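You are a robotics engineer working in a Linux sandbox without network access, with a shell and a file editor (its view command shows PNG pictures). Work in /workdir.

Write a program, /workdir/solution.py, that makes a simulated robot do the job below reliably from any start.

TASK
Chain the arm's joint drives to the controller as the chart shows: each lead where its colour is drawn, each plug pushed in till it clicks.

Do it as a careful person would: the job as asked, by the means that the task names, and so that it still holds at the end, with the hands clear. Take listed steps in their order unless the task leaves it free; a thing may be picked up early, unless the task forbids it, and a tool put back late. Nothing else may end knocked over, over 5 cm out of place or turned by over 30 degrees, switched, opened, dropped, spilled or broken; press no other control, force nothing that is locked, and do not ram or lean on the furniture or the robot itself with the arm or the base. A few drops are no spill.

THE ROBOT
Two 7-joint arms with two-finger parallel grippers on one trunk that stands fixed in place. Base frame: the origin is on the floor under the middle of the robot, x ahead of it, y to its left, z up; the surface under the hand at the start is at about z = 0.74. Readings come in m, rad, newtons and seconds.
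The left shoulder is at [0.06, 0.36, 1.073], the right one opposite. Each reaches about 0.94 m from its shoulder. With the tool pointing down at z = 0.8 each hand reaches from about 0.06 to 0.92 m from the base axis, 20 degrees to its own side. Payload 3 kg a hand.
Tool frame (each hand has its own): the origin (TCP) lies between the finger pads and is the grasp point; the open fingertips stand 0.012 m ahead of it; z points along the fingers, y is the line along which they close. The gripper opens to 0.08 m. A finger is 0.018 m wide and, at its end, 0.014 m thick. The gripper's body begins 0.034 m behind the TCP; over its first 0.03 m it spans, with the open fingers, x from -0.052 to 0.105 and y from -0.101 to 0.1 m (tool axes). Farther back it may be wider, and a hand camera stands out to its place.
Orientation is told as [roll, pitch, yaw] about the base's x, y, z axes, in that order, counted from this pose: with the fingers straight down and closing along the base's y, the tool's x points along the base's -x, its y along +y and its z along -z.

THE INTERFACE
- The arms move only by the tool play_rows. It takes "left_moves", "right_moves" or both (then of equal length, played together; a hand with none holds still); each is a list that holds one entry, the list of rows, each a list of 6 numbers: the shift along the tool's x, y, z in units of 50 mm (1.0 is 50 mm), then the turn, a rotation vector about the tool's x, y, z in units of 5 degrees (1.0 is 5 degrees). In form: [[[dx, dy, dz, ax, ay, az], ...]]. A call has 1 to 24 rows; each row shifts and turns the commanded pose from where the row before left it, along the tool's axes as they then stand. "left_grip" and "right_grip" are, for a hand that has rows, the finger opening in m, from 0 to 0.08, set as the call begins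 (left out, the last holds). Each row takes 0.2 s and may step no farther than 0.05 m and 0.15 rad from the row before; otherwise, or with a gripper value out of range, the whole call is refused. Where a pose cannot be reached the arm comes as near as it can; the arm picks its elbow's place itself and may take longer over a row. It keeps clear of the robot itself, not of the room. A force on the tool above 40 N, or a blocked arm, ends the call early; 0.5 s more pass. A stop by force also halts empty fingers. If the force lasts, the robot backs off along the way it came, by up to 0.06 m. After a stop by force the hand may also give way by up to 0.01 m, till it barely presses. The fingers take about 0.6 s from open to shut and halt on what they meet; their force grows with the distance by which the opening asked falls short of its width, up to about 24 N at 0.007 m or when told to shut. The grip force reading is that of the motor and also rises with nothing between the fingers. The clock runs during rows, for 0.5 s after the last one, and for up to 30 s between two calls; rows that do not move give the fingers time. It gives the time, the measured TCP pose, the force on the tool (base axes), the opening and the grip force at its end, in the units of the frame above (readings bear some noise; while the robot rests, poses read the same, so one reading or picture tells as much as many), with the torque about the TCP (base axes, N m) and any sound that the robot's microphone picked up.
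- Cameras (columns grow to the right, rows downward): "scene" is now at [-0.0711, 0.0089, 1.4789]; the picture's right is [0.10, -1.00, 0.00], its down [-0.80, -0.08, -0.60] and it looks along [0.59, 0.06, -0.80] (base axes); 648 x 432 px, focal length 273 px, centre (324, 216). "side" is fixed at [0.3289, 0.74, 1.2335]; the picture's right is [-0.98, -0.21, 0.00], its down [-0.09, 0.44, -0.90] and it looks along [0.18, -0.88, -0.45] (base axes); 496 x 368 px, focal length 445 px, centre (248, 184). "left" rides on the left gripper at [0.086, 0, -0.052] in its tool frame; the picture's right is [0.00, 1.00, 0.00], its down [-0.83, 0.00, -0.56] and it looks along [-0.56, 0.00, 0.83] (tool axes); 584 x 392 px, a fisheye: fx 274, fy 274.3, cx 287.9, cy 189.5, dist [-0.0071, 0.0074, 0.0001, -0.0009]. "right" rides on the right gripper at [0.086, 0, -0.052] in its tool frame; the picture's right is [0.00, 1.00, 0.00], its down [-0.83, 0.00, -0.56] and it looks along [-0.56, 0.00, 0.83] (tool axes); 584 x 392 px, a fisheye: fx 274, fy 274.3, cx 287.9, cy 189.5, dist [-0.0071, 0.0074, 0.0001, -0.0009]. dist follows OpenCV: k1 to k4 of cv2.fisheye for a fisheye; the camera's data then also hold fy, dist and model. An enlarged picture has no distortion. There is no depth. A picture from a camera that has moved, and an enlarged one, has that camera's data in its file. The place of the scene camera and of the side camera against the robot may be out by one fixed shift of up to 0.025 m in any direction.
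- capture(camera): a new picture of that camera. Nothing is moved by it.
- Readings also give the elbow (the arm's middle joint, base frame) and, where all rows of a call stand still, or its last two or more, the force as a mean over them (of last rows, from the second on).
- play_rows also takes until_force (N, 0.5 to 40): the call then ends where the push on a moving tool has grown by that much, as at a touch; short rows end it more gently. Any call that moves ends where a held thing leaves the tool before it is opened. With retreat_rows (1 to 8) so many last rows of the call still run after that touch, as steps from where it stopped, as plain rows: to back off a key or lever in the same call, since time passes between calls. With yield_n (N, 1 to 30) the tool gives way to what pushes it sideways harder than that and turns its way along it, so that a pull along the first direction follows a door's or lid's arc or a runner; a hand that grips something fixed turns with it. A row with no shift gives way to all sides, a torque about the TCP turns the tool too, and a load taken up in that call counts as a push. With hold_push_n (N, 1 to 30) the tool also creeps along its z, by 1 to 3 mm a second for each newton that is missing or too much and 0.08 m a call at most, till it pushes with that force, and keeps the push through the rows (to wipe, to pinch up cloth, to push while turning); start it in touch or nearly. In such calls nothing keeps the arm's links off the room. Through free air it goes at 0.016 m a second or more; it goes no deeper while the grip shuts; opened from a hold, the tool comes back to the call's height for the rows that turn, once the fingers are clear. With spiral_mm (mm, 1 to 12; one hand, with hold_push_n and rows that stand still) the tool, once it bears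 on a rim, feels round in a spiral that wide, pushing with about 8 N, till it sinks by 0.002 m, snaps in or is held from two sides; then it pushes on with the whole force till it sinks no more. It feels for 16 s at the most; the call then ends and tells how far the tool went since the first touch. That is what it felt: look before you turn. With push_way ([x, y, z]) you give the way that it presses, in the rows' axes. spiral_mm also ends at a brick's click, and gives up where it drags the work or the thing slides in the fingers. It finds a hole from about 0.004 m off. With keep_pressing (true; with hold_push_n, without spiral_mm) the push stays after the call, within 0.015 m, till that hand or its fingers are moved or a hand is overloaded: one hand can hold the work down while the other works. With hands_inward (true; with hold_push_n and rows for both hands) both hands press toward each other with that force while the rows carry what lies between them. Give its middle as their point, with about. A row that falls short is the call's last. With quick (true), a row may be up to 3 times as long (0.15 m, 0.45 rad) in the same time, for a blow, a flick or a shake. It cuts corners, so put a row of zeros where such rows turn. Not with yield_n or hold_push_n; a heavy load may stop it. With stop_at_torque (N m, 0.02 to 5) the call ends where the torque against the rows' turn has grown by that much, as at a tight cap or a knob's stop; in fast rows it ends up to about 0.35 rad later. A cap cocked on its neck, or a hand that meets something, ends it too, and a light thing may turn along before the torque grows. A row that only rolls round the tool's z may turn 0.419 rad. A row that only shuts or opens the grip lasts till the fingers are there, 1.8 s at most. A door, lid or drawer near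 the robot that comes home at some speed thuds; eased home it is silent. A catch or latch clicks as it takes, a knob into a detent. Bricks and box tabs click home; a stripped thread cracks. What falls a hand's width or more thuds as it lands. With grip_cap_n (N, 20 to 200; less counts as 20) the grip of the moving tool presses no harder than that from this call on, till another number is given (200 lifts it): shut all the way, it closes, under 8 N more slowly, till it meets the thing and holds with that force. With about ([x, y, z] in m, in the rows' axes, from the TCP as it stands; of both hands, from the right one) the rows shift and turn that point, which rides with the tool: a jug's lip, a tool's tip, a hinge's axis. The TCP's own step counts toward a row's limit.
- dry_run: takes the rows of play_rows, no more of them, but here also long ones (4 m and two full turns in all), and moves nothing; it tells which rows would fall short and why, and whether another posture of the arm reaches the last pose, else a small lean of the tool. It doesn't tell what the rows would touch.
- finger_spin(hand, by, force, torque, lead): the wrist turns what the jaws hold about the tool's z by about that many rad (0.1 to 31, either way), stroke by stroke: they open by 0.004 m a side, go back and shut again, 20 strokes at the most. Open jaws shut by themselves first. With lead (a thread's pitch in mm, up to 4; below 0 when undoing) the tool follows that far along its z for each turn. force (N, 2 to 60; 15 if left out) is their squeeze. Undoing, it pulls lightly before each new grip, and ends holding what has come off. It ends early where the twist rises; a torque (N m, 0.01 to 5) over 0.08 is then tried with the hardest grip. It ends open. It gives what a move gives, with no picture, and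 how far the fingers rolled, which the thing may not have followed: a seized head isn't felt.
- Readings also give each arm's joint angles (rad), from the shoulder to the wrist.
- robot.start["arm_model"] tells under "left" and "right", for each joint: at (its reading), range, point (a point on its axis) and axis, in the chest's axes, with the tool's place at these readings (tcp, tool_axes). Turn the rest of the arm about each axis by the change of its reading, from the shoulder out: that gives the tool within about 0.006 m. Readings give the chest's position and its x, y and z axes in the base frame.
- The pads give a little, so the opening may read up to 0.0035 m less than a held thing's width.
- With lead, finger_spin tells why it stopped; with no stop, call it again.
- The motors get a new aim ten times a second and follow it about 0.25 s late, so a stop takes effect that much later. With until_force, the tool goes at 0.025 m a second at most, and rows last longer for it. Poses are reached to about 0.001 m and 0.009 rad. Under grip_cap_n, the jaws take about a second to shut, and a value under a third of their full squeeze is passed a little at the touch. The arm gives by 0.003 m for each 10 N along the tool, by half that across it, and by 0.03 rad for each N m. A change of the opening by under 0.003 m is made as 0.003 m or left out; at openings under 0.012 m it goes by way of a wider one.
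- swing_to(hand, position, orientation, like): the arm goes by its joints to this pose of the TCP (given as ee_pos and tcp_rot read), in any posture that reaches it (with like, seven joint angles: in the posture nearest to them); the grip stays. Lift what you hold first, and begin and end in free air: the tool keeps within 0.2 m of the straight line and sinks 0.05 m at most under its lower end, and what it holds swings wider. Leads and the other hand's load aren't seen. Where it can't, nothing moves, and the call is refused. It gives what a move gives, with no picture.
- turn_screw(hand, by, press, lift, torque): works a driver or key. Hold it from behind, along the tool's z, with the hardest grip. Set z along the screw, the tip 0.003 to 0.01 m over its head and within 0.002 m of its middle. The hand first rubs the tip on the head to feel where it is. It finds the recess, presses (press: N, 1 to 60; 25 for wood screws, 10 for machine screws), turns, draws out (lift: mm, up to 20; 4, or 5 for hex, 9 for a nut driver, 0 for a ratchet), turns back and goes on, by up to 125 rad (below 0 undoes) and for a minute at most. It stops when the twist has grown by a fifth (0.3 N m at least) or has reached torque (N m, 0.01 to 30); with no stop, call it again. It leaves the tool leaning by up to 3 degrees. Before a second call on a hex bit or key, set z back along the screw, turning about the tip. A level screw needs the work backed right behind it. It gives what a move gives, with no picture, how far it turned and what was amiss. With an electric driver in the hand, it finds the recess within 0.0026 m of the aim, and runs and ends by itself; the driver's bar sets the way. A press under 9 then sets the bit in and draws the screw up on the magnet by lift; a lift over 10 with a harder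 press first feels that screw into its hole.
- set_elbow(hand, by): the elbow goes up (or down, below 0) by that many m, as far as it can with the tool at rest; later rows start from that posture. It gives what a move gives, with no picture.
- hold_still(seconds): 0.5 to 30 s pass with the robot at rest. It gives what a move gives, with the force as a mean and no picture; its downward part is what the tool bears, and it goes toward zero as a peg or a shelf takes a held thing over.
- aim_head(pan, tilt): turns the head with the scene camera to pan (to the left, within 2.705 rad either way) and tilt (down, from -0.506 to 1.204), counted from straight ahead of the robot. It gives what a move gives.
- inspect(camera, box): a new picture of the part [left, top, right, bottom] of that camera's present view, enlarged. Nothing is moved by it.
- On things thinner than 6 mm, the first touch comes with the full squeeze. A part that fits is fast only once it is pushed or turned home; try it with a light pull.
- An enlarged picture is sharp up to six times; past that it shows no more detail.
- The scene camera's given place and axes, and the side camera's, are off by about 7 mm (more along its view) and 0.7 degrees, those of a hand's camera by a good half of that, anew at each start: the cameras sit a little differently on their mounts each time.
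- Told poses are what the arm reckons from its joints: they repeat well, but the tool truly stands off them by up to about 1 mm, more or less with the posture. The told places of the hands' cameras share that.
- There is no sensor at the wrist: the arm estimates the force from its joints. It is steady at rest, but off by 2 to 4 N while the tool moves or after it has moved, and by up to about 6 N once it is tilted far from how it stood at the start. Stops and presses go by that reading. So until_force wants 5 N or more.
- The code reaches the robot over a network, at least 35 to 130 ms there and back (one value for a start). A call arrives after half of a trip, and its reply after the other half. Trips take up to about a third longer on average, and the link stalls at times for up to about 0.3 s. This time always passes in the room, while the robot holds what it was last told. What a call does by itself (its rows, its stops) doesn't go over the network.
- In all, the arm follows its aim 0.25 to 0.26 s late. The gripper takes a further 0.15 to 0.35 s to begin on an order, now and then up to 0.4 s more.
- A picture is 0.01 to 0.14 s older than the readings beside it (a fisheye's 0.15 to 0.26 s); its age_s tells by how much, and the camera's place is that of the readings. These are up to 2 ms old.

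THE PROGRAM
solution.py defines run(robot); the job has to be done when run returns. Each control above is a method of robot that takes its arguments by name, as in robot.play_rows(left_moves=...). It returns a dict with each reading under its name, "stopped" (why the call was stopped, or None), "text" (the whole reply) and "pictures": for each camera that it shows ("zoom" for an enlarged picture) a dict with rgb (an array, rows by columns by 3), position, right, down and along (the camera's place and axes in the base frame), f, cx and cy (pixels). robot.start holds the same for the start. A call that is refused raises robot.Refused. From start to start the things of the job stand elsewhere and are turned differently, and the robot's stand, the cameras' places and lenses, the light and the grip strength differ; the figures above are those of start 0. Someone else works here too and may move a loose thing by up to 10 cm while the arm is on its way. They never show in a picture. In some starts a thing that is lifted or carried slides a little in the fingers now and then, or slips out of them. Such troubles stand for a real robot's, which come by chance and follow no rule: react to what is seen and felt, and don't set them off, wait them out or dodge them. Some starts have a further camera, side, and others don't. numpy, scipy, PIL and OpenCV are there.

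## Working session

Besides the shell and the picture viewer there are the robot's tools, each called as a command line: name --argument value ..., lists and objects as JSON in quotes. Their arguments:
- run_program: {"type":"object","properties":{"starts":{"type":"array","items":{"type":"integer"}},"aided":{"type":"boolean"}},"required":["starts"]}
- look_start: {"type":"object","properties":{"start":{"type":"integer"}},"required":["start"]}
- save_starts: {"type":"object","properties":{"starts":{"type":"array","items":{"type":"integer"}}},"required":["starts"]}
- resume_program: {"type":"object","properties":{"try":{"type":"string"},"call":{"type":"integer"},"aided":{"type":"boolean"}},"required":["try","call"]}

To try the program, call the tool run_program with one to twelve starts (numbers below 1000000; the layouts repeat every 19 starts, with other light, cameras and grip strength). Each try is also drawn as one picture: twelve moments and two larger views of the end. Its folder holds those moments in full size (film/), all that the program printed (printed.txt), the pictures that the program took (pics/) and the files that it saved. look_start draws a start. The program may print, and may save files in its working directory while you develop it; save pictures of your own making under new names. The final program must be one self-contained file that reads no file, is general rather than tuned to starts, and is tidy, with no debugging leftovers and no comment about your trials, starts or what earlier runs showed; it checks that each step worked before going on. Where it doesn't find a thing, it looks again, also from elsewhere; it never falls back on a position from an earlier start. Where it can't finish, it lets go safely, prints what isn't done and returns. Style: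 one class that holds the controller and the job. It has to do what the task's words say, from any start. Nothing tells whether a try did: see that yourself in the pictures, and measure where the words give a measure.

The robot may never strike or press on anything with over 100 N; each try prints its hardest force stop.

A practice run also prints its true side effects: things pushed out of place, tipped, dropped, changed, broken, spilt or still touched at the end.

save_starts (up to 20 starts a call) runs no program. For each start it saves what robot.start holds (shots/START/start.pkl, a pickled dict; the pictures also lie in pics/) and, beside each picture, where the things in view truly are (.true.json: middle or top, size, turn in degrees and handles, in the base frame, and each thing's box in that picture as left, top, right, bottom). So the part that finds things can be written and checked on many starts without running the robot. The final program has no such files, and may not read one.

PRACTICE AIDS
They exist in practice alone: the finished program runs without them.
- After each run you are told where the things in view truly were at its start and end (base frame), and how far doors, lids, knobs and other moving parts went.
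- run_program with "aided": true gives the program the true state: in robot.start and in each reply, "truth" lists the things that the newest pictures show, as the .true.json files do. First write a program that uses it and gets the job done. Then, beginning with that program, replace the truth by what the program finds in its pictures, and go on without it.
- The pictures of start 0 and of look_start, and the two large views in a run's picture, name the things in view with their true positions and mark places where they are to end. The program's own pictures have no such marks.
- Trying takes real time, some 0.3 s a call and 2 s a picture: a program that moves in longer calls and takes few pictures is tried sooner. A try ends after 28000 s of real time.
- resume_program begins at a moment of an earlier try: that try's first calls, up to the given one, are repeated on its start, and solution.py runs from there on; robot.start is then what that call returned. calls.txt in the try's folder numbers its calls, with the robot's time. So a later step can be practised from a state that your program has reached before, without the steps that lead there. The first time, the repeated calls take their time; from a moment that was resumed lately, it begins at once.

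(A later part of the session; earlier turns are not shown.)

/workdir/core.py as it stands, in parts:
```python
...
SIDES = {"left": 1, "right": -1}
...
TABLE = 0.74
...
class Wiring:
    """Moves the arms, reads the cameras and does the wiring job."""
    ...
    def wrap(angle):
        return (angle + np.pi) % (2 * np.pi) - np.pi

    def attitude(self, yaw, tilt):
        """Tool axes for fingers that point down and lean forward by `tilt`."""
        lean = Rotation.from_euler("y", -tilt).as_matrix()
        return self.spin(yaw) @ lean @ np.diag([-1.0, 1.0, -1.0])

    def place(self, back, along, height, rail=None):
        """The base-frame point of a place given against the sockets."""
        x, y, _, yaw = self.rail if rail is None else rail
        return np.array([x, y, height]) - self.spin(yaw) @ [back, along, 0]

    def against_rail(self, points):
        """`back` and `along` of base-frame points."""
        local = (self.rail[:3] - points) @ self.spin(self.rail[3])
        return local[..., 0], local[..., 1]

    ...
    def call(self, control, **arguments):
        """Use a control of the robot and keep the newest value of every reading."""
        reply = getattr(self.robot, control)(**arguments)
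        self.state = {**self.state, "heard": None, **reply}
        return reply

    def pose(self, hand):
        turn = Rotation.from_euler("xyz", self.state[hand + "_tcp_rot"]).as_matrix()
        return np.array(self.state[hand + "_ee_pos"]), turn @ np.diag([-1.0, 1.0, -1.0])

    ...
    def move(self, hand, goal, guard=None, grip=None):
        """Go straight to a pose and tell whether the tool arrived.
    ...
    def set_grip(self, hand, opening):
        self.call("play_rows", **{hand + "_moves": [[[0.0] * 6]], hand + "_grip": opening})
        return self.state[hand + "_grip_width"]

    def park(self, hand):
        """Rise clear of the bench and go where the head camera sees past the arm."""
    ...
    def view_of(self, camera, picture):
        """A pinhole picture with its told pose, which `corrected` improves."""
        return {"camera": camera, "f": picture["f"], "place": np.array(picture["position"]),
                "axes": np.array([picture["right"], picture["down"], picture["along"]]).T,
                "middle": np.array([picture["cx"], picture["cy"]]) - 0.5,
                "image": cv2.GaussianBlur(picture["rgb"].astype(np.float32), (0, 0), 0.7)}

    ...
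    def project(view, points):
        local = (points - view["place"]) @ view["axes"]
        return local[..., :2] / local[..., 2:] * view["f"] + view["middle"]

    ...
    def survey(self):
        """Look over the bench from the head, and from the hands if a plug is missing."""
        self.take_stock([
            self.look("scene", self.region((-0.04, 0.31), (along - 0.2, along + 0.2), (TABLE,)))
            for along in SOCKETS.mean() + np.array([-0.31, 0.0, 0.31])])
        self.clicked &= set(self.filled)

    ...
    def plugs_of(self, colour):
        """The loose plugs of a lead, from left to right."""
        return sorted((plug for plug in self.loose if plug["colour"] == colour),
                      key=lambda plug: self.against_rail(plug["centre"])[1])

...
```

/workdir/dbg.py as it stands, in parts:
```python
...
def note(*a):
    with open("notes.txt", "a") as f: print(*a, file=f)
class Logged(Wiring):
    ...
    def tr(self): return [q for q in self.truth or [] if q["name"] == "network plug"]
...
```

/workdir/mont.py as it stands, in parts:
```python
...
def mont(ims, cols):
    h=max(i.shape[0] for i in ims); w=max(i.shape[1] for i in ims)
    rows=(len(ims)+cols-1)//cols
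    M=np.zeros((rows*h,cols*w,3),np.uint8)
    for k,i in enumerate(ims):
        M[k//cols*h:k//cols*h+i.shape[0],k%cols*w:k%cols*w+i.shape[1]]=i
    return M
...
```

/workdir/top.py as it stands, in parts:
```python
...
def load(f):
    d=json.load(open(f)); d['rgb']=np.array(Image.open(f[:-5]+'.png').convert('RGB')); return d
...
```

```bash
cd /workdir && sed -n 315,570p core.py
```

```text
        """(view, socket, pixel) for each ring that lies where a socket is expected."""
        found = []
        for pixel in self.rings(view):
            back, along = self.against_rail(self.ground(view, pixel, self.rail[2]))
            socket = np.argmin(np.abs(SOCKETS - along))
            if abs(back) < 2 * within and abs(SOCKETS[socket] - along) < within:
                found.append((view, socket, pixel))
        return found

    def find_rail(self):
        """Find the row of sockets below the orange arm; returns the sightings of them."""
        height = TABLE + SOCKET_HEIGHT
        for pan, tilt in ((0.0, 0.88), (0.0, 0.75), (0.25, 0.88), (-0.25, 0.88)):
            self.call("aim_head", pan=pan, tilt=tilt)
            self.call("hold_still", seconds=0.5)
            self.lens["scene"] = self.call("capture", camera="scene")["pictures"]["scene"]
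            view = self.view_of("scene", self.lens["scene"])
            x, y, _ = np.moveaxis(self.ground_map(view, TABLE), 2, 0)
            near = (abs(x - 0.52) < 0.1) & (abs(y) < 0.3)
            self.white["scene"] = np.median(view["image"][near], axis=0)
            orange = self.masks(view)["orange"] & (abs(x - 0.75) < 0.4) & (abs(y) < 0.7)
            if orange.sum() < 50:
                continue
            middle = self.ground(view, np.median(np.argwhere(orange), axis=0)[::-1], TABLE + 0.1)
            frame = np.array(list(product((-0.1, 0.06), (-0.16, 0.16), (-0.066,))))
            views = [self.look("scene", middle + frame + [0, y, 0]) for y in (0.27, 0, -0.27)]
            seen = [self.ground(view, pixel, height) for view in views for pixel in self.rings(view)]
            seen = np.array([complex(x, y) for x, y, _ in seen])
            best = (0, None)
            for left, right in product(seen, seen):
                for first, second in combinations(SOCKETS, 2):
                    way = (right - left) / (second - first)
                    if abs(abs(way) - 1) < 0.06 and way.imag < -0.7:
                        row = left + (SOCKETS - first) * way
                        gaps = np.abs(row[:, None] - seen).min(1)
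                        best = max(best, (np.sum(np.maximum(0, 1 - gaps / 0.012)), row),
                                   key=lambda entry: entry[0])
            if best[0] > 5.8:
                row = best[1]
                way = (row[-1] - row[0]) / abs(row[-1] - row[0])
                first = row.mean() - SOCKETS.mean() * way
                self.rail = np.array([first.real, first.imag, height, np.angle(way * 1j)])
                return [found for view in views for found in self.sockets_in(view, 0.02)]
        raise Setback("the sockets were not found")

    def sight_sockets(self, hand, along):
        """Sightings of the sockets round a place, from close by."""
        for back, rise in ((0.10, 0.13), (0.13, 0.16), (0.08, 0.17)):
            stand = self.place(back, along, TABLE + rise), self.attitude(self.rail[3], 0.15)
            if self.move(hand, stand, grip=0.08):
                frame = self.region((-0.02, 0.02), (along - 0.11, along + 0.11), (self.rail[2],))
                found = self.sockets_in(self.look(hand, frame), 0.021)
                if len(found) >= 2:
                    return found
        return []

    def misses(self, sightings, rail, mount=np.zeros(6)):
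        """How far, in pixels, the sockets were seen from where they would appear."""
        return np.concatenate([
            self.project(self.corrected(view, mount),
                         self.place(0, SOCKETS[socket], rail[2], rail)) - pixel
            for view, socket, pixel in sightings])

    def fit_rail(self, sightings, doubt):
        known = self.rail
        self.rail = least_squares(
            lambda rail: np.r_[self.misses(sightings, rail), (rail - known) / doubt],
            known, loss="soft_l1", x_scale=0.001).x

    def measure_rail(self):
        """Place the sockets with the hand cameras, then set the head camera right by them."""
        from_afar = self.find_rail()
        close = []
        for hand, along in (("left", SOCKETS[:3].mean()), ("right", SOCKETS[-3:].mean())):
            self.calibrate(hand, along)
            close += self.sight_sockets(hand, along)
            self.park(hand)
        if len(close) < 3:
            raise Setback("the sockets were not seen from close by")
        self.fit_rail(close, doubt=np.array([0.05, 0.05, 0.001, 0.05]))
        self.mount["scene"] = least_squares(
            lambda mount: np.r_[self.misses(from_afar, self.rail, mount), mount / 0.012],
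            np.zeros(6), loss="soft_l1", x_scale=0.001).x

    def read_chart(self):
        """Read the order of the four coloured loops drawn on the chart behind the drives."""
        for alongs in ((-0.1, 0.64), (-0.35, 0.35), (0.2, 0.9)):
            view = self.look("scene", self.region((-0.15, -0.33), alongs, (TABLE, TABLE + 0.25)))
            behind = self.against_rail(self.ground_map(view, TABLE))[0] < -0.1
            masks = self.masks(view)
            boxes = [sorted((cv2.boundingRect(blob) for blob in
                             self.blobs(cv2.dilate(np.uint8(masks[colour] & behind), None), 60)),
                            key=lambda box: -box[3])[:6] for colour in HUES]
            best = (0.6, None)
            for choice in product(*boxes):
                left, top, width, height = np.array(choice, float).T
                steps = np.diff(np.sort(left + width / 2))
                rises = np.diff(top[np.argsort(left)])
                uneven = (np.ptp(height) + np.ptp(steps) + np.ptp(rises)) / height.mean()
                if uneven < best[0] and 0.4 * height.mean() < steps.mean() < 2 * height.mean():
                    best = (uneven, [list(HUES)[index] for index in np.argsort(left)])
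            if best[1]:
                self.order = best[1]
                return
        raise Setback("the chart could not be read")

    # --------------------------------------------------------------------- plugs

    def draw_plug(self, view, shape, centre, yaw):
        """A plug's silhouette in a view: 1 where it is coloured, 2 on its white tip."""
        canvas = np.zeros(shape, np.uint8)
        turn = self.spin(yaw)
        parts = [(TIP, 2), (NECK, 1), (BODY, 1)]
        if (view["place"] - centre) @ turn[:, 0] > 0.015:
            parts.reverse()
        for corners, label in parts:
            pixels = self.project(view, centre + corners @ turn.T)
            pixels -= 0.5 * np.sign(pixels - pixels.mean(0))    # the fill includes the border
            cv2.fillConvexPoly(canvas, cv2.convexHull(np.int32(pixels * 16)), label, shift=4)
        return canvas

    def fit_plug(self, view, evidence, seed):
        """Fit a lying plug to the evidence round a seed point; returns centre, yaw and quality."""
        reach = 0.045 * view["f"] / np.linalg.norm(seed - view["place"])
        pixel = self.project(view, seed)
        left, top = np.maximum(pixel - reach, 0).astype(int)
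        right, bottom = (pixel + reach).astype(int)
        coloured, white = (layer[top:bottom, left:right].copy() for layer in evidence)
        crop = dict(view, middle=view["middle"] - [left, top])

        def unpack(free):
            return seed + [free[0] / 1000, free[1] / 1000, 0], free[2] / 20

        def cost(free):
            canvas = self.draw_plug(crop, coloured.shape, *unpack(free))
            return -float(coloured[canvas == 1].sum() + white[canvas == 2].sum())

        def refined(free, size):
            simplex = free + np.vstack([np.zeros(3), size * np.eye(3)])
            return minimize(cost, free, method="Nelder-Mead",
                            options={"initial_simplex": simplex, "xatol": 0.1, "fatol": np.inf})

        trials = [np.array([0, 0, 20 * yaw]) for yaw in np.radians(np.arange(0, 360, 15))]
        starts = [min(trials[first:first + 6], key=cost) for first in range(0, 24, 6)]
        best = min((refined(start, 3.0) for start in starts), key=lambda result: result.fun)
        centre, yaw = unpack(refined(best.x, 1.0).x)
        canvas = self.draw_plug(crop, coloured.shape, centre, yaw)
        whole = not (canvas[[0, -1]].any() or canvas[:, [0, -1]].any())
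        quality = coloured[canvas == 1].mean() if whole and canvas.any() else 0.0
        return centre, self.wrap(yaw), quality

    def find_plugs(self, view, masks, colour):
        """The plugs of one colour in a view. They are rubbed out of that colour's mask."""
        height, width = masks[colour].shape
        middle = self.ground(view, [width / 2, height / 2], LYING)
        scale = view["f"] / ((middle - view["place"]) @ view["axes"][:, 2])
        hidden = np.any([masks[other] for other in HUES if other != colour], axis=0)
        plugs = []
        density = cv2.GaussianBlur(np.float32(masks[colour]), (0, 0), 0.006 * scale)
        for _ in range(5):
            _, peak, _, pixel = cv2.minMaxLoc(density)
            if peak < 0.5:
                break
            own = masks[colour]
            evidence = (np.where(own, 1.0, np.where(hidden, 0.0, -1.0)),
                        np.where(masks["white"], 1.0, np.where(own, -1.0, 0.0)))
            centre, yaw, quality = self.fit_plug(view, evidence, self.ground(view, pixel, LYING))
            cv2.circle(density, pixel, int(0.012 * scale), 0, -1)
            if quality > 0.55:
                plugs.append({"colour": colour, "centre": centre, "yaw": yaw, "quality": quality,
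                              "eye": view["place"]})
                covered = cv2.dilate(self.draw_plug(view, own.shape, centre, yaw), None,
                                     iterations=int(0.002 * scale) + 1) > 0
                masks[colour] = own & ~covered
                density[covered] = 0
        return plugs

    def take_stock(self, views):
        """Note the plugs, the cords and the table's edges that these views show."""
        back, along = np.mgrid[-0.045:0.36:0.001, -0.26:0.8:0.001]
        grid = np.r_[self.rail[:2], TABLE + 0.002] \
            - np.dstack([back, along, 0 * back]) @ self.spin(self.rail[3]).T
        clutter = {name: np.zeros(back.shape, np.uint8) for name in (*HUES, "edge")}
        whole = {colour: np.zeros(back.shape, np.uint8) for colour in HUES}
        plugs = []
        for view in views:
            masks = self.masks(view)
            pixels = np.float32(self.project(view, grid))
            backs, alongs = self.against_rail(self.ground_map(view, TABLE))
            bench = (backs > back.min()) & (backs < back.max()) \
                & (alongs > along.min()) & (alongs < along.max())
            masks["edge"] = cv2.morphologyEx(np.uint8(masks["dark"]), cv2.MORPH_OPEN,
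                                             np.ones((21, 21), np.uint8))
            for colour in HUES:
                masks[colour] &= bench
                lead = np.uint8(masks[colour])
                for plug in self.find_plugs(view, masks, colour):
                    plugs.append(plug)
                    lead |= self.draw_plug(view, lead.shape, plug["centre"], plug["yaw"]) == 2
                whole[colour] |= cv2.remap(lead, pixels, None, cv2.INTER_NEAREST)
            for name in clutter:
                clutter[name] |= cv2.remap(np.uint8(masks[name]), pixels, None, cv2.INTER_NEAREST)
        self.clutter, self.spread = (
            {name: grid[::2, ::2][mask[::2, ::2] > 0] for name, mask in maps.items()}
            for maps in (clutter, whole))
        self.stacked = {(upper, lower) for upper, lower in permutations(HUES, 2)
                        if self.interrupts(whole[upper], whole[lower])}
        self.sort_plugs(plugs)

    @staticmethod
    def interrupts(upper, lower):
        """Whether one lead's patch on the map cuts another's in two, and so lies over it."""
        _, pieces, sizes, _ = cv2.connectedComponentsWithStats(lower)
        touched = np.unique(pieces[cv2.dilate(upper, np.ones((9, 9), np.uint8)) > 0])
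        return sum(piece > 0 and sizes[piece, cv2.CC_STAT_AREA] > 40 for piece in touched) > 1

    def sort_plugs(self, plugs):
        """Keep the two best plugs of each colour, as lying loose or as sitting in a socket."""
        self.filled, self.loose, kept = {}, [], []
        for plug in sorted(plugs, key=lambda plug: -plug["quality"]):
            same = [other for other in kept if other["colour"] == plug["colour"]]
            if len(same) == 2 or any(
                    np.linalg.norm(other["centre"] - plug["centre"]) < 0.015 for other in same):
                continue
            kept.append(plug)
            sight = plug["eye"] - plug["centre"]
            raised = plug["centre"] + sight * (self.rail[2] - LYING) / sight[2]
            back, along = self.against_rail(raised)
            socket = int(np.argmin(np.abs(SOCKETS - along)))
            if abs(back - SEATED_BACK) < 0.014 and abs(along - SOCKETS[socket]) < 0.008:
                self.filled[socket] = dict(plug, centre=raised)
            else:
                self.loose.append(plug)

    def survey(self):
        """Look over the bench from the head, and from the hands if a plug is missing."""
        self.take_stock([
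            self.look("scene", self.region((-0.04, 0.31), (along - 0.2, along + 0.2), (TABLE,)))
            for along in SOCKETS.mean() + np.array([-0.31, 0.0, 0.31])])
        self.clicked &= set(self.filled)

    def crowding(self, centre, yaw, names, plugs):
        """How many points of cords and plugs lie under a plug's place or where the fingers go."""
        solid = np.array(list(product(np.arange(-0.024, 0.028, 0.004), (-0.008, 0, 0.008), (0,))))
        points = np.concatenate([self.clutter[name] for name in names] + [
            plug["centre"] + solid @ self.spin(plug["yaw"]).T for plug in plugs] + [np.zeros((1, 3))])
        ahead, aside, _ = ((points - centre) @ self.spin(yaw)).T
        return np.sum((ahead > -0.026) & (ahead < 0.028)
                      & (np.abs(aside) < np.where(ahead < 0.01, 0.031, 0.012)))

    # ------------------------------------------------------------------ handling

    def clear_of_rail(self, pose):
        corners = pose[0] + HAND_CORNERS @ pose[1].T
        back, along = self.against_rail(corners)
        beside = along.max() < -0.06 or along.min() > SOCKETS[-1] + 0.08
```

View /workdir/runs/014_start5/film.png

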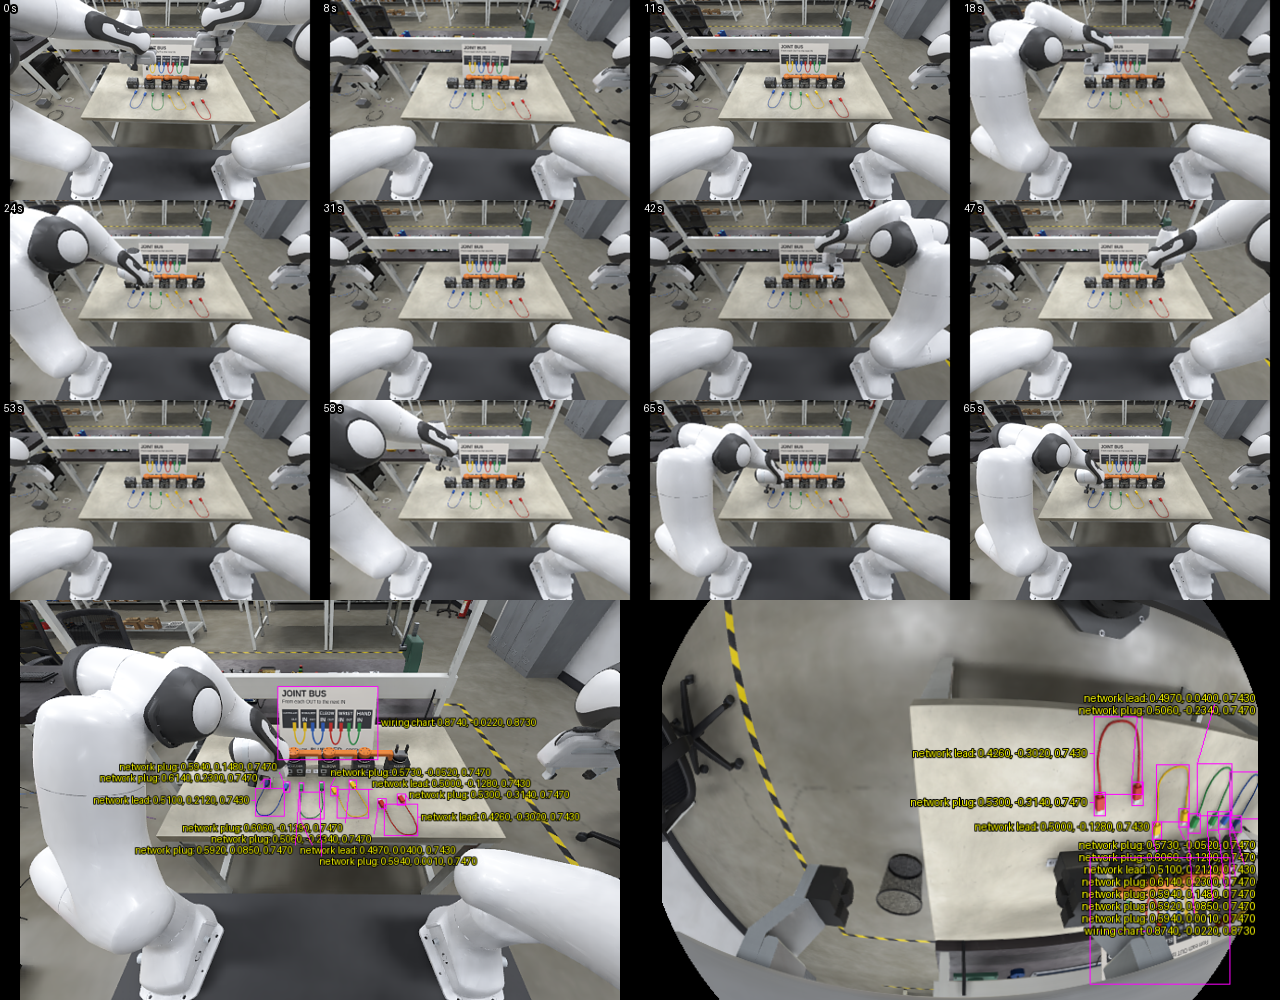

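```bash
cd /workdir && for s in $(seq 0 18); do echo -n "$s:"; ls shots/$s/pics | grep -c side.png; done | tr '\n' ' '
cat > exp3.py <<'EOF'

class Exp(Logged):
    def snap(self, tag, at):
        if "side" in self.lens:
            v = self.view_of("side", self.lens["side"]); u = self.project(v, at)
            self.call("inspect", camera="side", box=[int(k) for k in np.clip(np.r_[u-[120,90], u+[120,90]], 0, [496,368,496,368])])
        else: self.call("capture", camera="scene")
        note("   SNAP", tag, *["%d,%d,%d y%d t%d |" % (*(np.array(self.against_rail(np.array(q["centre"])))*1e3), q["centre"][2]*1e3-740, q["yaw"]+90, q["tilt"]) for q in self.tr() if abs(self.against_rail(np.array(q["centre"]))[1]-self.against_rail(at)[1]) < .075])
    def mid(self, colour, along, h, H=.22):
        self.survey(); pl = self.plugs_of(colour); m = np.mean([p["centre"] for p in pl], 0)
        X = self.spread[colour]; d = np.linalg.norm(X-m, axis=1); c = X[d > d.max()-.005].mean(0)
        N = X[np.linalg.norm(X-c, axis=1) < .014]; c = N.mean(0); t = np.linalg.svd(N-c)[2][0]; yaw = np.arctan2(t[1], t[0])
        s = SIDES[h]
        yaw = self.wrap(yaw+np.pi) if yaw*s > 0 else yaw
        c[2] = TABLE+.0135; R = self.attitude(yaw, 0)
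        self.move(h, (c+[0, 0, .22], R), grip=.025); self.move(h, (c+[0, 0, .04], R)); self.move(h, (c, R), guard=8)
        note("   cord w", self.set_grip(h, 0), np.degrees(yaw), self.pose(h)[0])
        R2 = self.attitude(-s*np.pi/2, 0); b, a = self.against_rail(c)
        self.move(h, (self.place(b-.02, a, TABLE+.1), R), guard=10); self.snap("mid.1", self.place(.15, a, TABLE+.1))
        self.move(h, (self.place(.2, a, TABLE+H), R2), guard=10); self.snap("mid.H", self.place(.15, a, TABLE+.1))
        self.move(h, (self.place(.15, along, TABLE+H), R2)); self.snap("over", self.place(.15, along, TABLE+.1))
        self.move(h, (self.place(.17, along, TABLE+.12), R2), guard=10); self.snap("half", self.place(.15, along, TABLE+.1))
        self.move(h, (self.place(.235, along, TABLE+.015), R2), guard=10); note("   w", self.state[h+"_grip_width"]); self.set_grip(h, .025); self.park(h)
    def wire(self):
        self.mid("blue", -.115, "left"); self.mid("red", .65, "right"); self.mid("green", .48, "right"); self.mid("yellow", .05, "left"); self.mid("blue", .195, "left", .18); self.survey()
def run(robot):
    try: Exp(robot).run()
    except Exception: note(_tb.format_exc()); raise
EOF
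cat core.py dbg.py exp3.py > solution.py
```

```text
0:1 1:1 2:1 3:1 4:1 5:1 6:1 7:1 8:1 9:1 10:1 11:1 12:1 13:1 14:1 15:1 16:1 17:1 18:1 
```

run_program --starts '[5,4]' --aided true

```text
start 5: the program crashed; ended at 222 s after 123 calls; force stops 0; side effects: bus blue lead a on the floor; bus blue lead b on the floor; bus red lead a on the floor; bus red lead b on the floor; picture: runs/015_start5/film.png
truly, at the start (base frame, m): network lead middle [0.5, -0.128, 0.743]; network plug middle [0.573, -0.052, 0.747], turned -67.0 degrees; network plug middle [0.606, -0.129, 0.747], turned -67.0 degrees; network lead middle [0.51, 0.212, 0.743]; network plug middle [0.614, 0.23, 0.747], turned -104.0 degrees; network plug middle [0.594, 0.148, 0.747], turned -104.0 degrees; network lead middle [0.426, -0.302, 0.743]; network plug middle [0.506, -0.234, 0.747], turned -73.0 degrees; network plug middle [0.53, -0.314, 0.747], turned -73.0 degrees; network lead middle [0.497, 0.04, 0.743]; network plug middle [0.592, 0.085, 0.747], turned -88.0 degrees; network plug middle [0.594, 0.001, 0.747], turned -88.0 degrees; wiring chart middle [0.874, -0.022, 0.873], turned -91.0 degrees
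truly, at the end (base frame, m): network lead middle [0.471, 0.206, 0.746]; network plug middle [0.565, 0.258, 0.75], turned -85.0 degrees; network plug middle [0.526, 0.236, 0.747], turned -16.0 degrees; network lead middle [0.118, 0.374, 0.003]; network plug middle [0.238, 0.385, 0.007], turned -111.0 degrees; network plug middle [0.158, 0.267, 0.007], turned -126.0 degrees; network lead middle [0.054, -0.347, 0.034]; network plug middle [0.095, -0.397, 0.008], turned 174.0 degrees; network plug middle [0.039, -0.425, 0.008], turned -150.0 degrees; network lead middle [0.473, -0.239, 0.744]; network plug middle [0.567, -0.203, 0.747], turned -113.0 degrees; network plug middle [0.564, -0.295, 0.747], turned -84.0 degrees
  return _methods._mean(a, axis=axis, dtype=dtype,
  ret = ret.dtype.type(ret / rcount)
Traceback (most recent call last):
  File "solution.py", line 921, in run
    try: Exp(robot).run()
         ~~~~~~~~~~~~~~^^
  File "solution.py", line 819, in run
    self.wire()
    ~~~~~~~~~^^
  File "solution.py", line 919, in wire
    self.mid("blue", -.115, "left"); self.mid("red", .65, "right"); self.mid("green", .48, "right"); self.mid("yellow", .05, "left"); self.mid("blue", .195, "left", .18); self.survey()
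                                                                                                                                      ~~~~~~~~^^^^^^^^^^^^^^^^^^^^^^^^^^^
  File "solution.py", line 905, in mid
    X = self.spread[colour]; d = np.linalg.norm(X-m, axis=1); c = X[d > d.max()-.005].mean(0)
                                                                        ~~~~~^^
ValueError: zero-size array to reduction operation maximum which has no identity

start 4: the program ran to its end; ended at 227 s after 120 calls; force stops 0; side effects: bus blue lead a is still touched; picture: runs/015_start4/film.png
truly, at the start (base frame, m): network lead middle [0.515, -0.149, 0.743]; network plug middle [0.609, -0.102, 0.747], turned -87.0 degrees; network plug middle [0.613, -0.186, 0.747], turned -87.0 degrees; network lead middle [0.388, 0.09, 0.743]; network plug middle [0.488, 0.123, 0.747], turned -95.0 degrees; network plug middle [0.48, 0.039, 0.747], turned -95.0 degrees; network lead middle [0.437, -0.312, 0.743]; network plug middle [0.494, -0.223, 0.747], turned -56.0 degrees; network plug middle [0.54, -0.293, 0.747], turned -56.0 degrees; network lead middle [0.402, -0.054, 0.743]; network plug middle [0.497, -0.01, 0.747], turned -89.0 degrees; network plug middle [0.499, -0.094, 0.747], turned -88.0 degrees
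truly, at the end (base frame, m): network lead middle [0.473, 0.183, 0.748]; network plug middle [0.535, 0.155, 0.747], turned -155.0 degrees; network plug middle [0.568, 0.142, 0.751], turned -87.0 degrees; network lead middle [0.461, 0.397, 0.777]; network plug middle [0.515, 0.496, 0.833], turned -55.0 degrees; network plug middle [0.574, 0.348, 0.749], turned -88.0 degrees; network lead middle [0.478, -0.408, 0.744]; network plug middle [0.578, -0.367, 0.747], turned -99.0 degrees; network plug middle [0.559, -0.438, 0.747], turned -57.0 degrees; network lead middle [0.477, -0.241, 0.748]; network plug middle [0.574, -0.208, 0.751], turned -98.0 degrees; network plug middle [0.54, -0.219, 0.747], turned -24.0 degrees
Stopped: the box must be [left, top, right, bottom]
Not plugged in: yellow, blue, red, green
```

```bash
cd /workdir && cat runs/015_start5/notes.txt | cut -c1-230 | sed -n 6,40p; echo; cat runs/015_start4/notes.txt | cut -c1-230 | sed -n 6,40p; cat mont.py; ls runs/015_start5/pics | grep png | tr '\n' ' '
```

```text
[52s real 57s] clicked [] filled [] R(154,471 y16 q96 e-0,1,-0) R(130,552 y17 q93 e-0,0,0) Y(87,290 y22 q98 e-2,2,-0) Y(55,367 y22 q98 e-2,1,-0) G(68,152 y1 q94 e-3,1,-0) G(66,236 y2 q97 e-2,1,0) B(46,8 y-13 q95 e-3,0,0) B(66,89 y
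   cord w 0.0036 -101.99797480807239 [0.4511 0.2251 0.7539]
   SNAP mid.1 52,-1,12 y-17 t71 |
   SNAP mid.H 203,-28,56 y-1 t4 | 203,50,56 y0 t4 |
   SNAP over 154,-165,56 y-1 t6 | 154,-85,54 y1 t6 |
   SNAP half 214,-69,11 y-18 t80 | 183,-49,19 y2 t54 |
   w 0.0035
   ! play_rows t=87.7 heard=thud None 
[92s real 132s] clicked [] filled [] R(154,471 y16 q97 e-1,1,-1) R(130,552 y16 q94 e-0,0,-0) Y(87,290 y23 q98 e-2,2,1) Y(55,367 y22 q98 e-2,1,-0) G(69,152 y1 q94 e-3,1,-0) G(66,236 y2 q97 e-2,1,0)
   cord w 0.0032 104.52370427193786 [ 0.3729 -0.3219  0.7529]
   SNAP mid.1 135,557,12 y23 t70 |
   SNAP mid.H 217,523,55 y1 t10 | 204,599,57 y1 t3 |
   SNAP over 163,601,57 y0 t8 | 160,683,58 y0 t7 |
   SNAP half 204,606,19 y-28 t51 | 194,697,18 y17 t54 |
   w 0.0031
[136s real 220s] clicked [] filled [] Y(87,290 y23 q98 e-1,2,0) Y(55,367 y22 q99 e-2,1,-0) G(69,152 y1 q96 e-3,1,-0) G(66,236 y2 q97 e-2,1,0)
   cord w 0.0039 92.14874295470815 [0.4411 0.0459 0.7538]
   SNAP mid.1 174,143,11 y7 t76 | 143,209,11 y24 t76 | 76,151,12 y-1 t70 | 68,238,12 y4 t71 |
   SNAP mid.H 215,166,89 y14 t26 | 200,221,88 y1 t22 | 193,156,58 y0 t1 | 196,233,52 y0 t1 |
   SNAP over 167,443,89 y15 t25 | 147,497,89 y2 t26 | 146,431,60 y0 t7 | 149,508,52 y0 t6 |
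   SNAP half 170,448,17 y4 t58 | 154,507,18 y13 t56 | 152,413,21 y1 t48 | 155,549,21 y0 t50 |
   w 0.0037
   ! play_rows t=178.2 heard=thud, thud, thud None 
[179s real 344s] clicked [] filled [] Y(87,290 y22 q98 e-2,2,-0) Y(55,367 y23 q98 e-2,1,0) G(93,439 y-24 q94 e-2,1,-0) G(96,533 y5 q90 e-1,0,-1)
   cord w 0.0033 -65.16618148053011 [ 0.4522 -0.1538  0.7531]
   SNAP mid.1 58,373,12 y29 t70 | 92,440,7 y-24 t90 |
   SNAP mid.H 217,351,60 y0 t9 | 216,431,61 y1 t9 | 92,441,7 y-23 t90 |
   SNAP over 136,10,56 y0 t3 | 135,84,58 y0 t3 |
   SNAP half 145,-4,11 y2 t77 |
   w 0.0033
[221s real 424s] clicked [] filled [] Y(93,-20 y3 q76 e-1,1,-2 t81 h23) Y(132,1 y72 q98 e1,2,-1) G(93,440 y-23 q95 e-2,1,-0) G(96,533 y5 q90 e-1,0,-1)
Traceback (most recent call last):
  File "solution.py", line 921, in run
    try: Exp(robot).run()
         ~~~~~~~~~~~~~~^^

[42s real 47s] clicked [] filled [] R(166,461 y32 q93 e-1,-3,-2) R(120,531 y33 q90 e-0,-3,-1) Y(51,340 y5 q99 e-0,-1,2) Y(47,424 y3 q99 e0,-2,0) G(163,247 y1 q97 e-1,-2,0) G(161,331 y2 q93 e-0,-2,0) B(171,114 y-4 q98 e-1,-1,0) B(1
   cord w 0.0036 -108.1249386876066 [0.3342 0.1053 0.7534]
   SNAP mid.1 180,87,16 y-3 t61 | 181,194,11 y-6 t72 |
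   SNAP mid.H 188,77,71 y0 t3 | 183,166,47 y0 t4 |
   SNAP over 143,-174,72 y0 t6 | 134,-95,47 y1 t10 |
   SNAP half 179,-170,10 y9 t84 |
   w 0.0036
[84s real 121s] clicked [] filled [] R(166,462 y33 q94 e-1,-3,-1) R(120,531 y32 q90 e-0,-3,-1) Y(51,340 y4 q99 e-0,-2,1) Y(47,424 y3 q99 e0,-2,1) G(163,247 y1 q98 e-1,-2,1) G(161,331 y2 q93 e-0,-2,1) B(83,-109 y21 q98 e-3,-0,-1)
   cord w 0.0036 123.17258438779028 [ 0.3939 -0.3515  0.7537]
   SNAP mid.1 122,555,14 y38 t65 |
   SNAP mid.H 199,546,50 y0 t3 | 191,632,63 y1 t3 |
   SNAP over 163,601,52 y0 t8 | 162,692,63 y1 t7 |
   SNAP half 97,699,15 y-34 t72 | 157,715,23 y0 t40 |
   w 0.0036
[125s real 191s] clicked [] filled [] R(82,605 y-8 q98 e1,-1,1) R(101,676 y33 q90 e0,-3,1) Y(51,340 y5 q99 e-0,-1,2) Y(47,423 y3 q99 e0,-1,1) G(163,247 y1 q98 e-1,-2,0) G(161,331 y2 q93 e-0,-2,0) B(83,-109 y21 q98 e-3,-0,-1)
   cord w 0.0036 89.1793737710635 [ 0.348  -0.0517  0.7535]
   SNAP mid.1 51,338,7 y3 t90 | 164,244,13 y0 t69 | 168,330,12 y4 t71 |
   SNAP mid.H 51,338,7 y3 t90 | 216,245,59 y0 t8 | 216,327,57 y0 t8 |
   SNAP over 47,422,7 y3 t90 | 124,430,60 y0 t9 | 126,509,57 y1 t8 |
   SNAP half 47,422,7 y3 t90 | 116,516,12 y12 t76 | 151,547,21 y1 t48 |
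   w 0.0036
[169s real 277s] clicked [] filled [] R(82,605 y-8 q98 e1,-1,1) R(101,676 y32 q89 e0,-3,-1) Y(51,340 y5 q99 e-0,-1,2) Y(47,423 y3 q100 e0,-2,1) G(86,446 y172 q70 e-1,2,-179 t77 h27) G(118,455 y66 q92 e1,-2,1) B(83,-109 y21 q97 e-3
   cord w 0.0032 -88.55202638744791 [ 0.4617 -0.1594  0.7529]
   SNAP mid.1 50,339,13 y4 t69 | 51,423,13 y6 t67 | 86,444,11 y-8 t77 | 120,455,7 y65 t90 |
   SNAP mid.H 208,355,56 y0 t6 | 201,431,63 y1 t2 | 86,444,11 y-8 t77 | 120,455,7 y66 t90 |
   SNAP over 151,9,58 y0 t4 | 149,83,63 y0 t3 |
   SNAP half 133,6,17 y14 t62 | 107,18,14 y20 t72 |
   w 0.0032
[212s real 353s] clicked [] filled [] R(82,605 y-8 q97 e1,-1,1) R(101,676 y32 q88 e0,-3,-0) Y(124,83 y-66 q98 e2,-1,-2) Y(93,96 y-174 q68 e3,2,-178 t77 h28) G(86,446 y172 q66 e-0,2,-180 t77 h27) G(118,455 y66 q92 e1,-2,1) B(83,-10
   cord w 0.0166 -143.84591411774684 [0.4838 0.4873 0.7541]
import sys, pickle, numpy as np, cv2
def mont(ims, cols):
    h=max(i.shape[0] for i in ims); w=max(i.shape[1] for i in ims)
    rows=(len(ims)+cols-1)//cols
    M=np.zeros((rows*h,cols*w,3),np.uint8)
    for k,i in enumerate(ims):
        M[k//cols*h:k//cols*h+i.shape[0],k%cols*w:k%cols*w+i.shape[1]]=i
    return M
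def save(p,rgb): cv2.imwrite(p,rgb[...,::-1])
000_left.png 000_right.png 000_scene.png 000_side.png 007_scene.png 008_zoom.png 009_zoom.png 010_zoom.png 014_zoom.png 017_zoom.png 021_zoom.png 029_zoom.png 032_zoom.png 036_zoom.png 039_zoom.png 045_zoom.png 047_zoom.png 048_zoom.png 049_zoom.png 057_zoom.png 060_zoom.png 062_zoom.png 065_zoom.png 073_zoom.png 074_zoom.png 075_zoom.png 083_zoom.png 086_zoom.png 088_zoom.png 091_zoom.png 100_zoom.png 101_zoom.png 102_zoom.png 110_zoom.png 112_zoom.png 115_zoom.png 117_zoom.png 125_zoom.png 126_zoom.png 127_zoom.png 135_zoom.png 138_zoom.png 140_zoom.png 142_zoom.png 149_zoom.png 150_zoom.png 151_zoom.png 
```

```bash
cd /workdir && python3 -c "
import cv2; from mont import mont
ims=[cv2.resize(cv2.imread('runs/015_start5/pics/%03d_zoom.png'%k),(400,300)) for k in (57,60,62,65,110,112,115,117,135,138,140,142)]
cv2.imwrite('view/m1.png',mont(ims,4))"
```

```text
(no output)
```

View /workdir/view/m1.png

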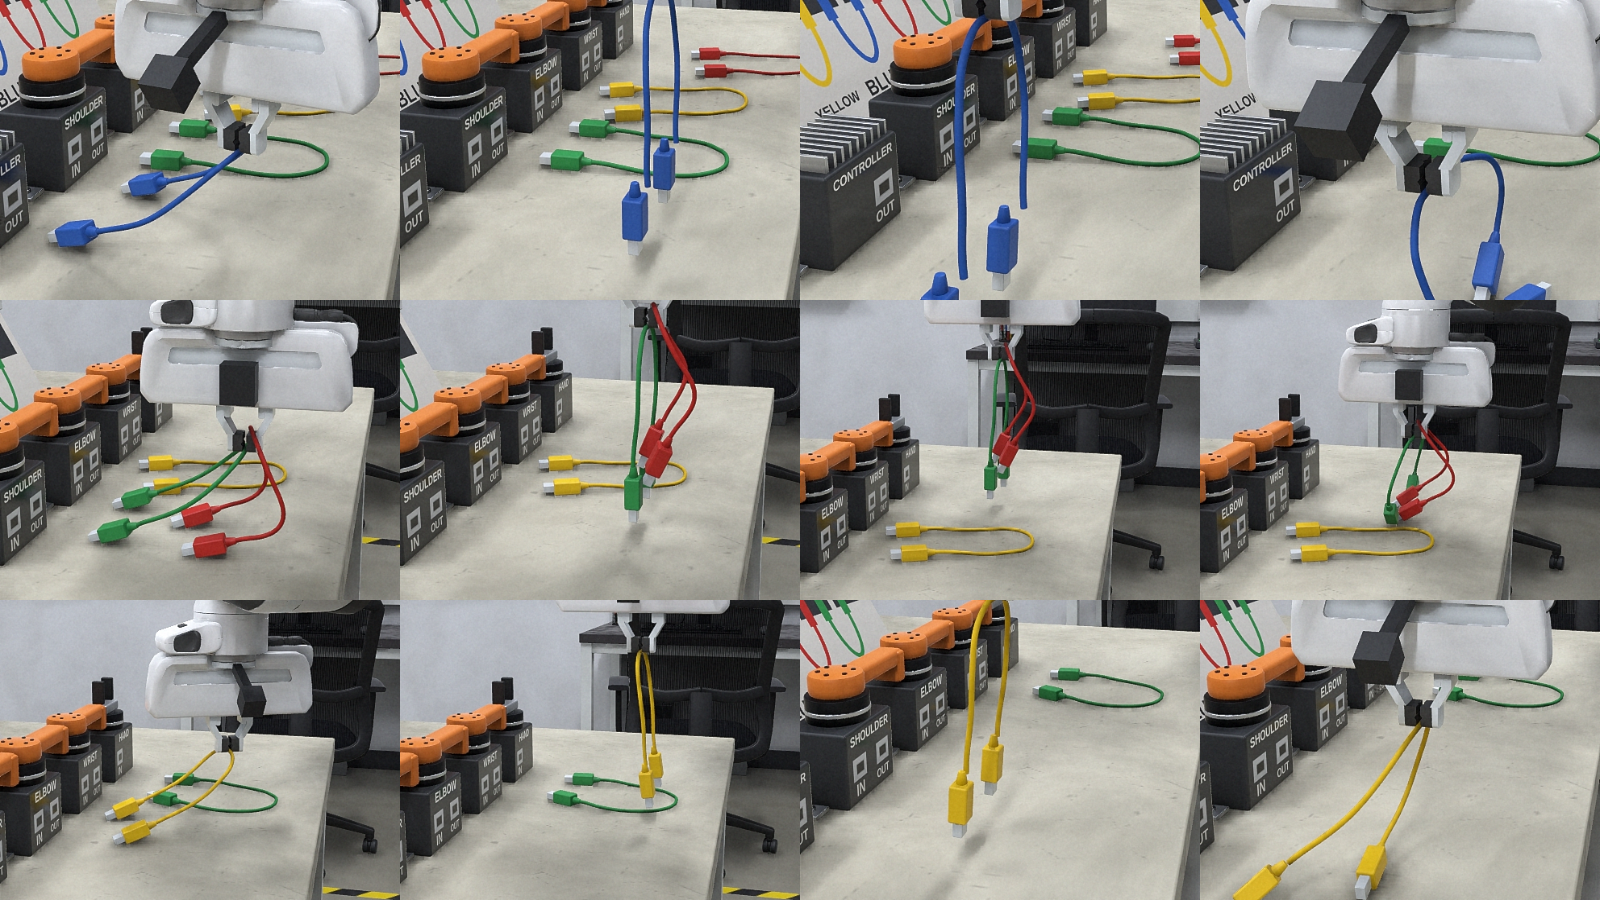

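```bash
cd /workdir && python3 - <<'EOF'
import pickle, numpy as np, cv2, json, glob
import core
from mont import mont
class R: pass
r=R(); r.start=pickle.load(open('shots/5/start.pkl','rb'))
w=core.Wiring(r); c=pickle.load(open('runs/015_start5/calib.pkl','rb')); w.rail=c['rail']
ims=[]
for k in (112,138):
    j=json.load(open('runs/015_start5/pics/%03d_zoom.json'%k)); im=cv2.imread('runs/015_start5/pics/%03d_zoom.png'%k)
    v=w.view_of('side',dict(j,rgb=im)); s=1.6
    im=cv2.resize(im,None,fx=s,fy=s)
    for b,a in ((0,.246),(0,.391),(0,.536),(-.035,.56),(-.035,.27)):
        for h in (0,.034,.06,.1,.14,.16):
            u=w.project(v,w.place(b,a,.74+h))*s; cv2.circle(im,tuple(map(int,u)),2,(0,0,255) if b==0 else (255,0,0),-1)
    ims.append(im)
cv2.imwrite('view/m1.png',mont(ims,2))
for s in range(19):
    t=json.load(open(glob.glob(f'shots/{s}/pics/*side.true.json')[0])); t=t if isinstance(t,list) else t.get('things',t)
    print(s,[np.round(q['centre'][:2],2).tolist() for q in t if 'chart' in q['name']],end=' ')
EOF
```

```text
0 [[0.85, 0.1]] 1 [] 2 [] 3 [[0.72, 0.09]] 4 [] 5 [[0.87, -0.02]] 6 [[0.9, -0.05]] 7 [[0.75, 0.04]] 8 [[0.76, -0.1]] 9 [[0.87, -0.06]] 10 [] 11 [] 12 [] 13 [[0.86, 0.07]] 14 [[0.76, 0.22]] 15 [[0.75, 0.02]] 16 [[0.76, 0.14]] 17 [[0.86, 0.0]] 18 [] 
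```

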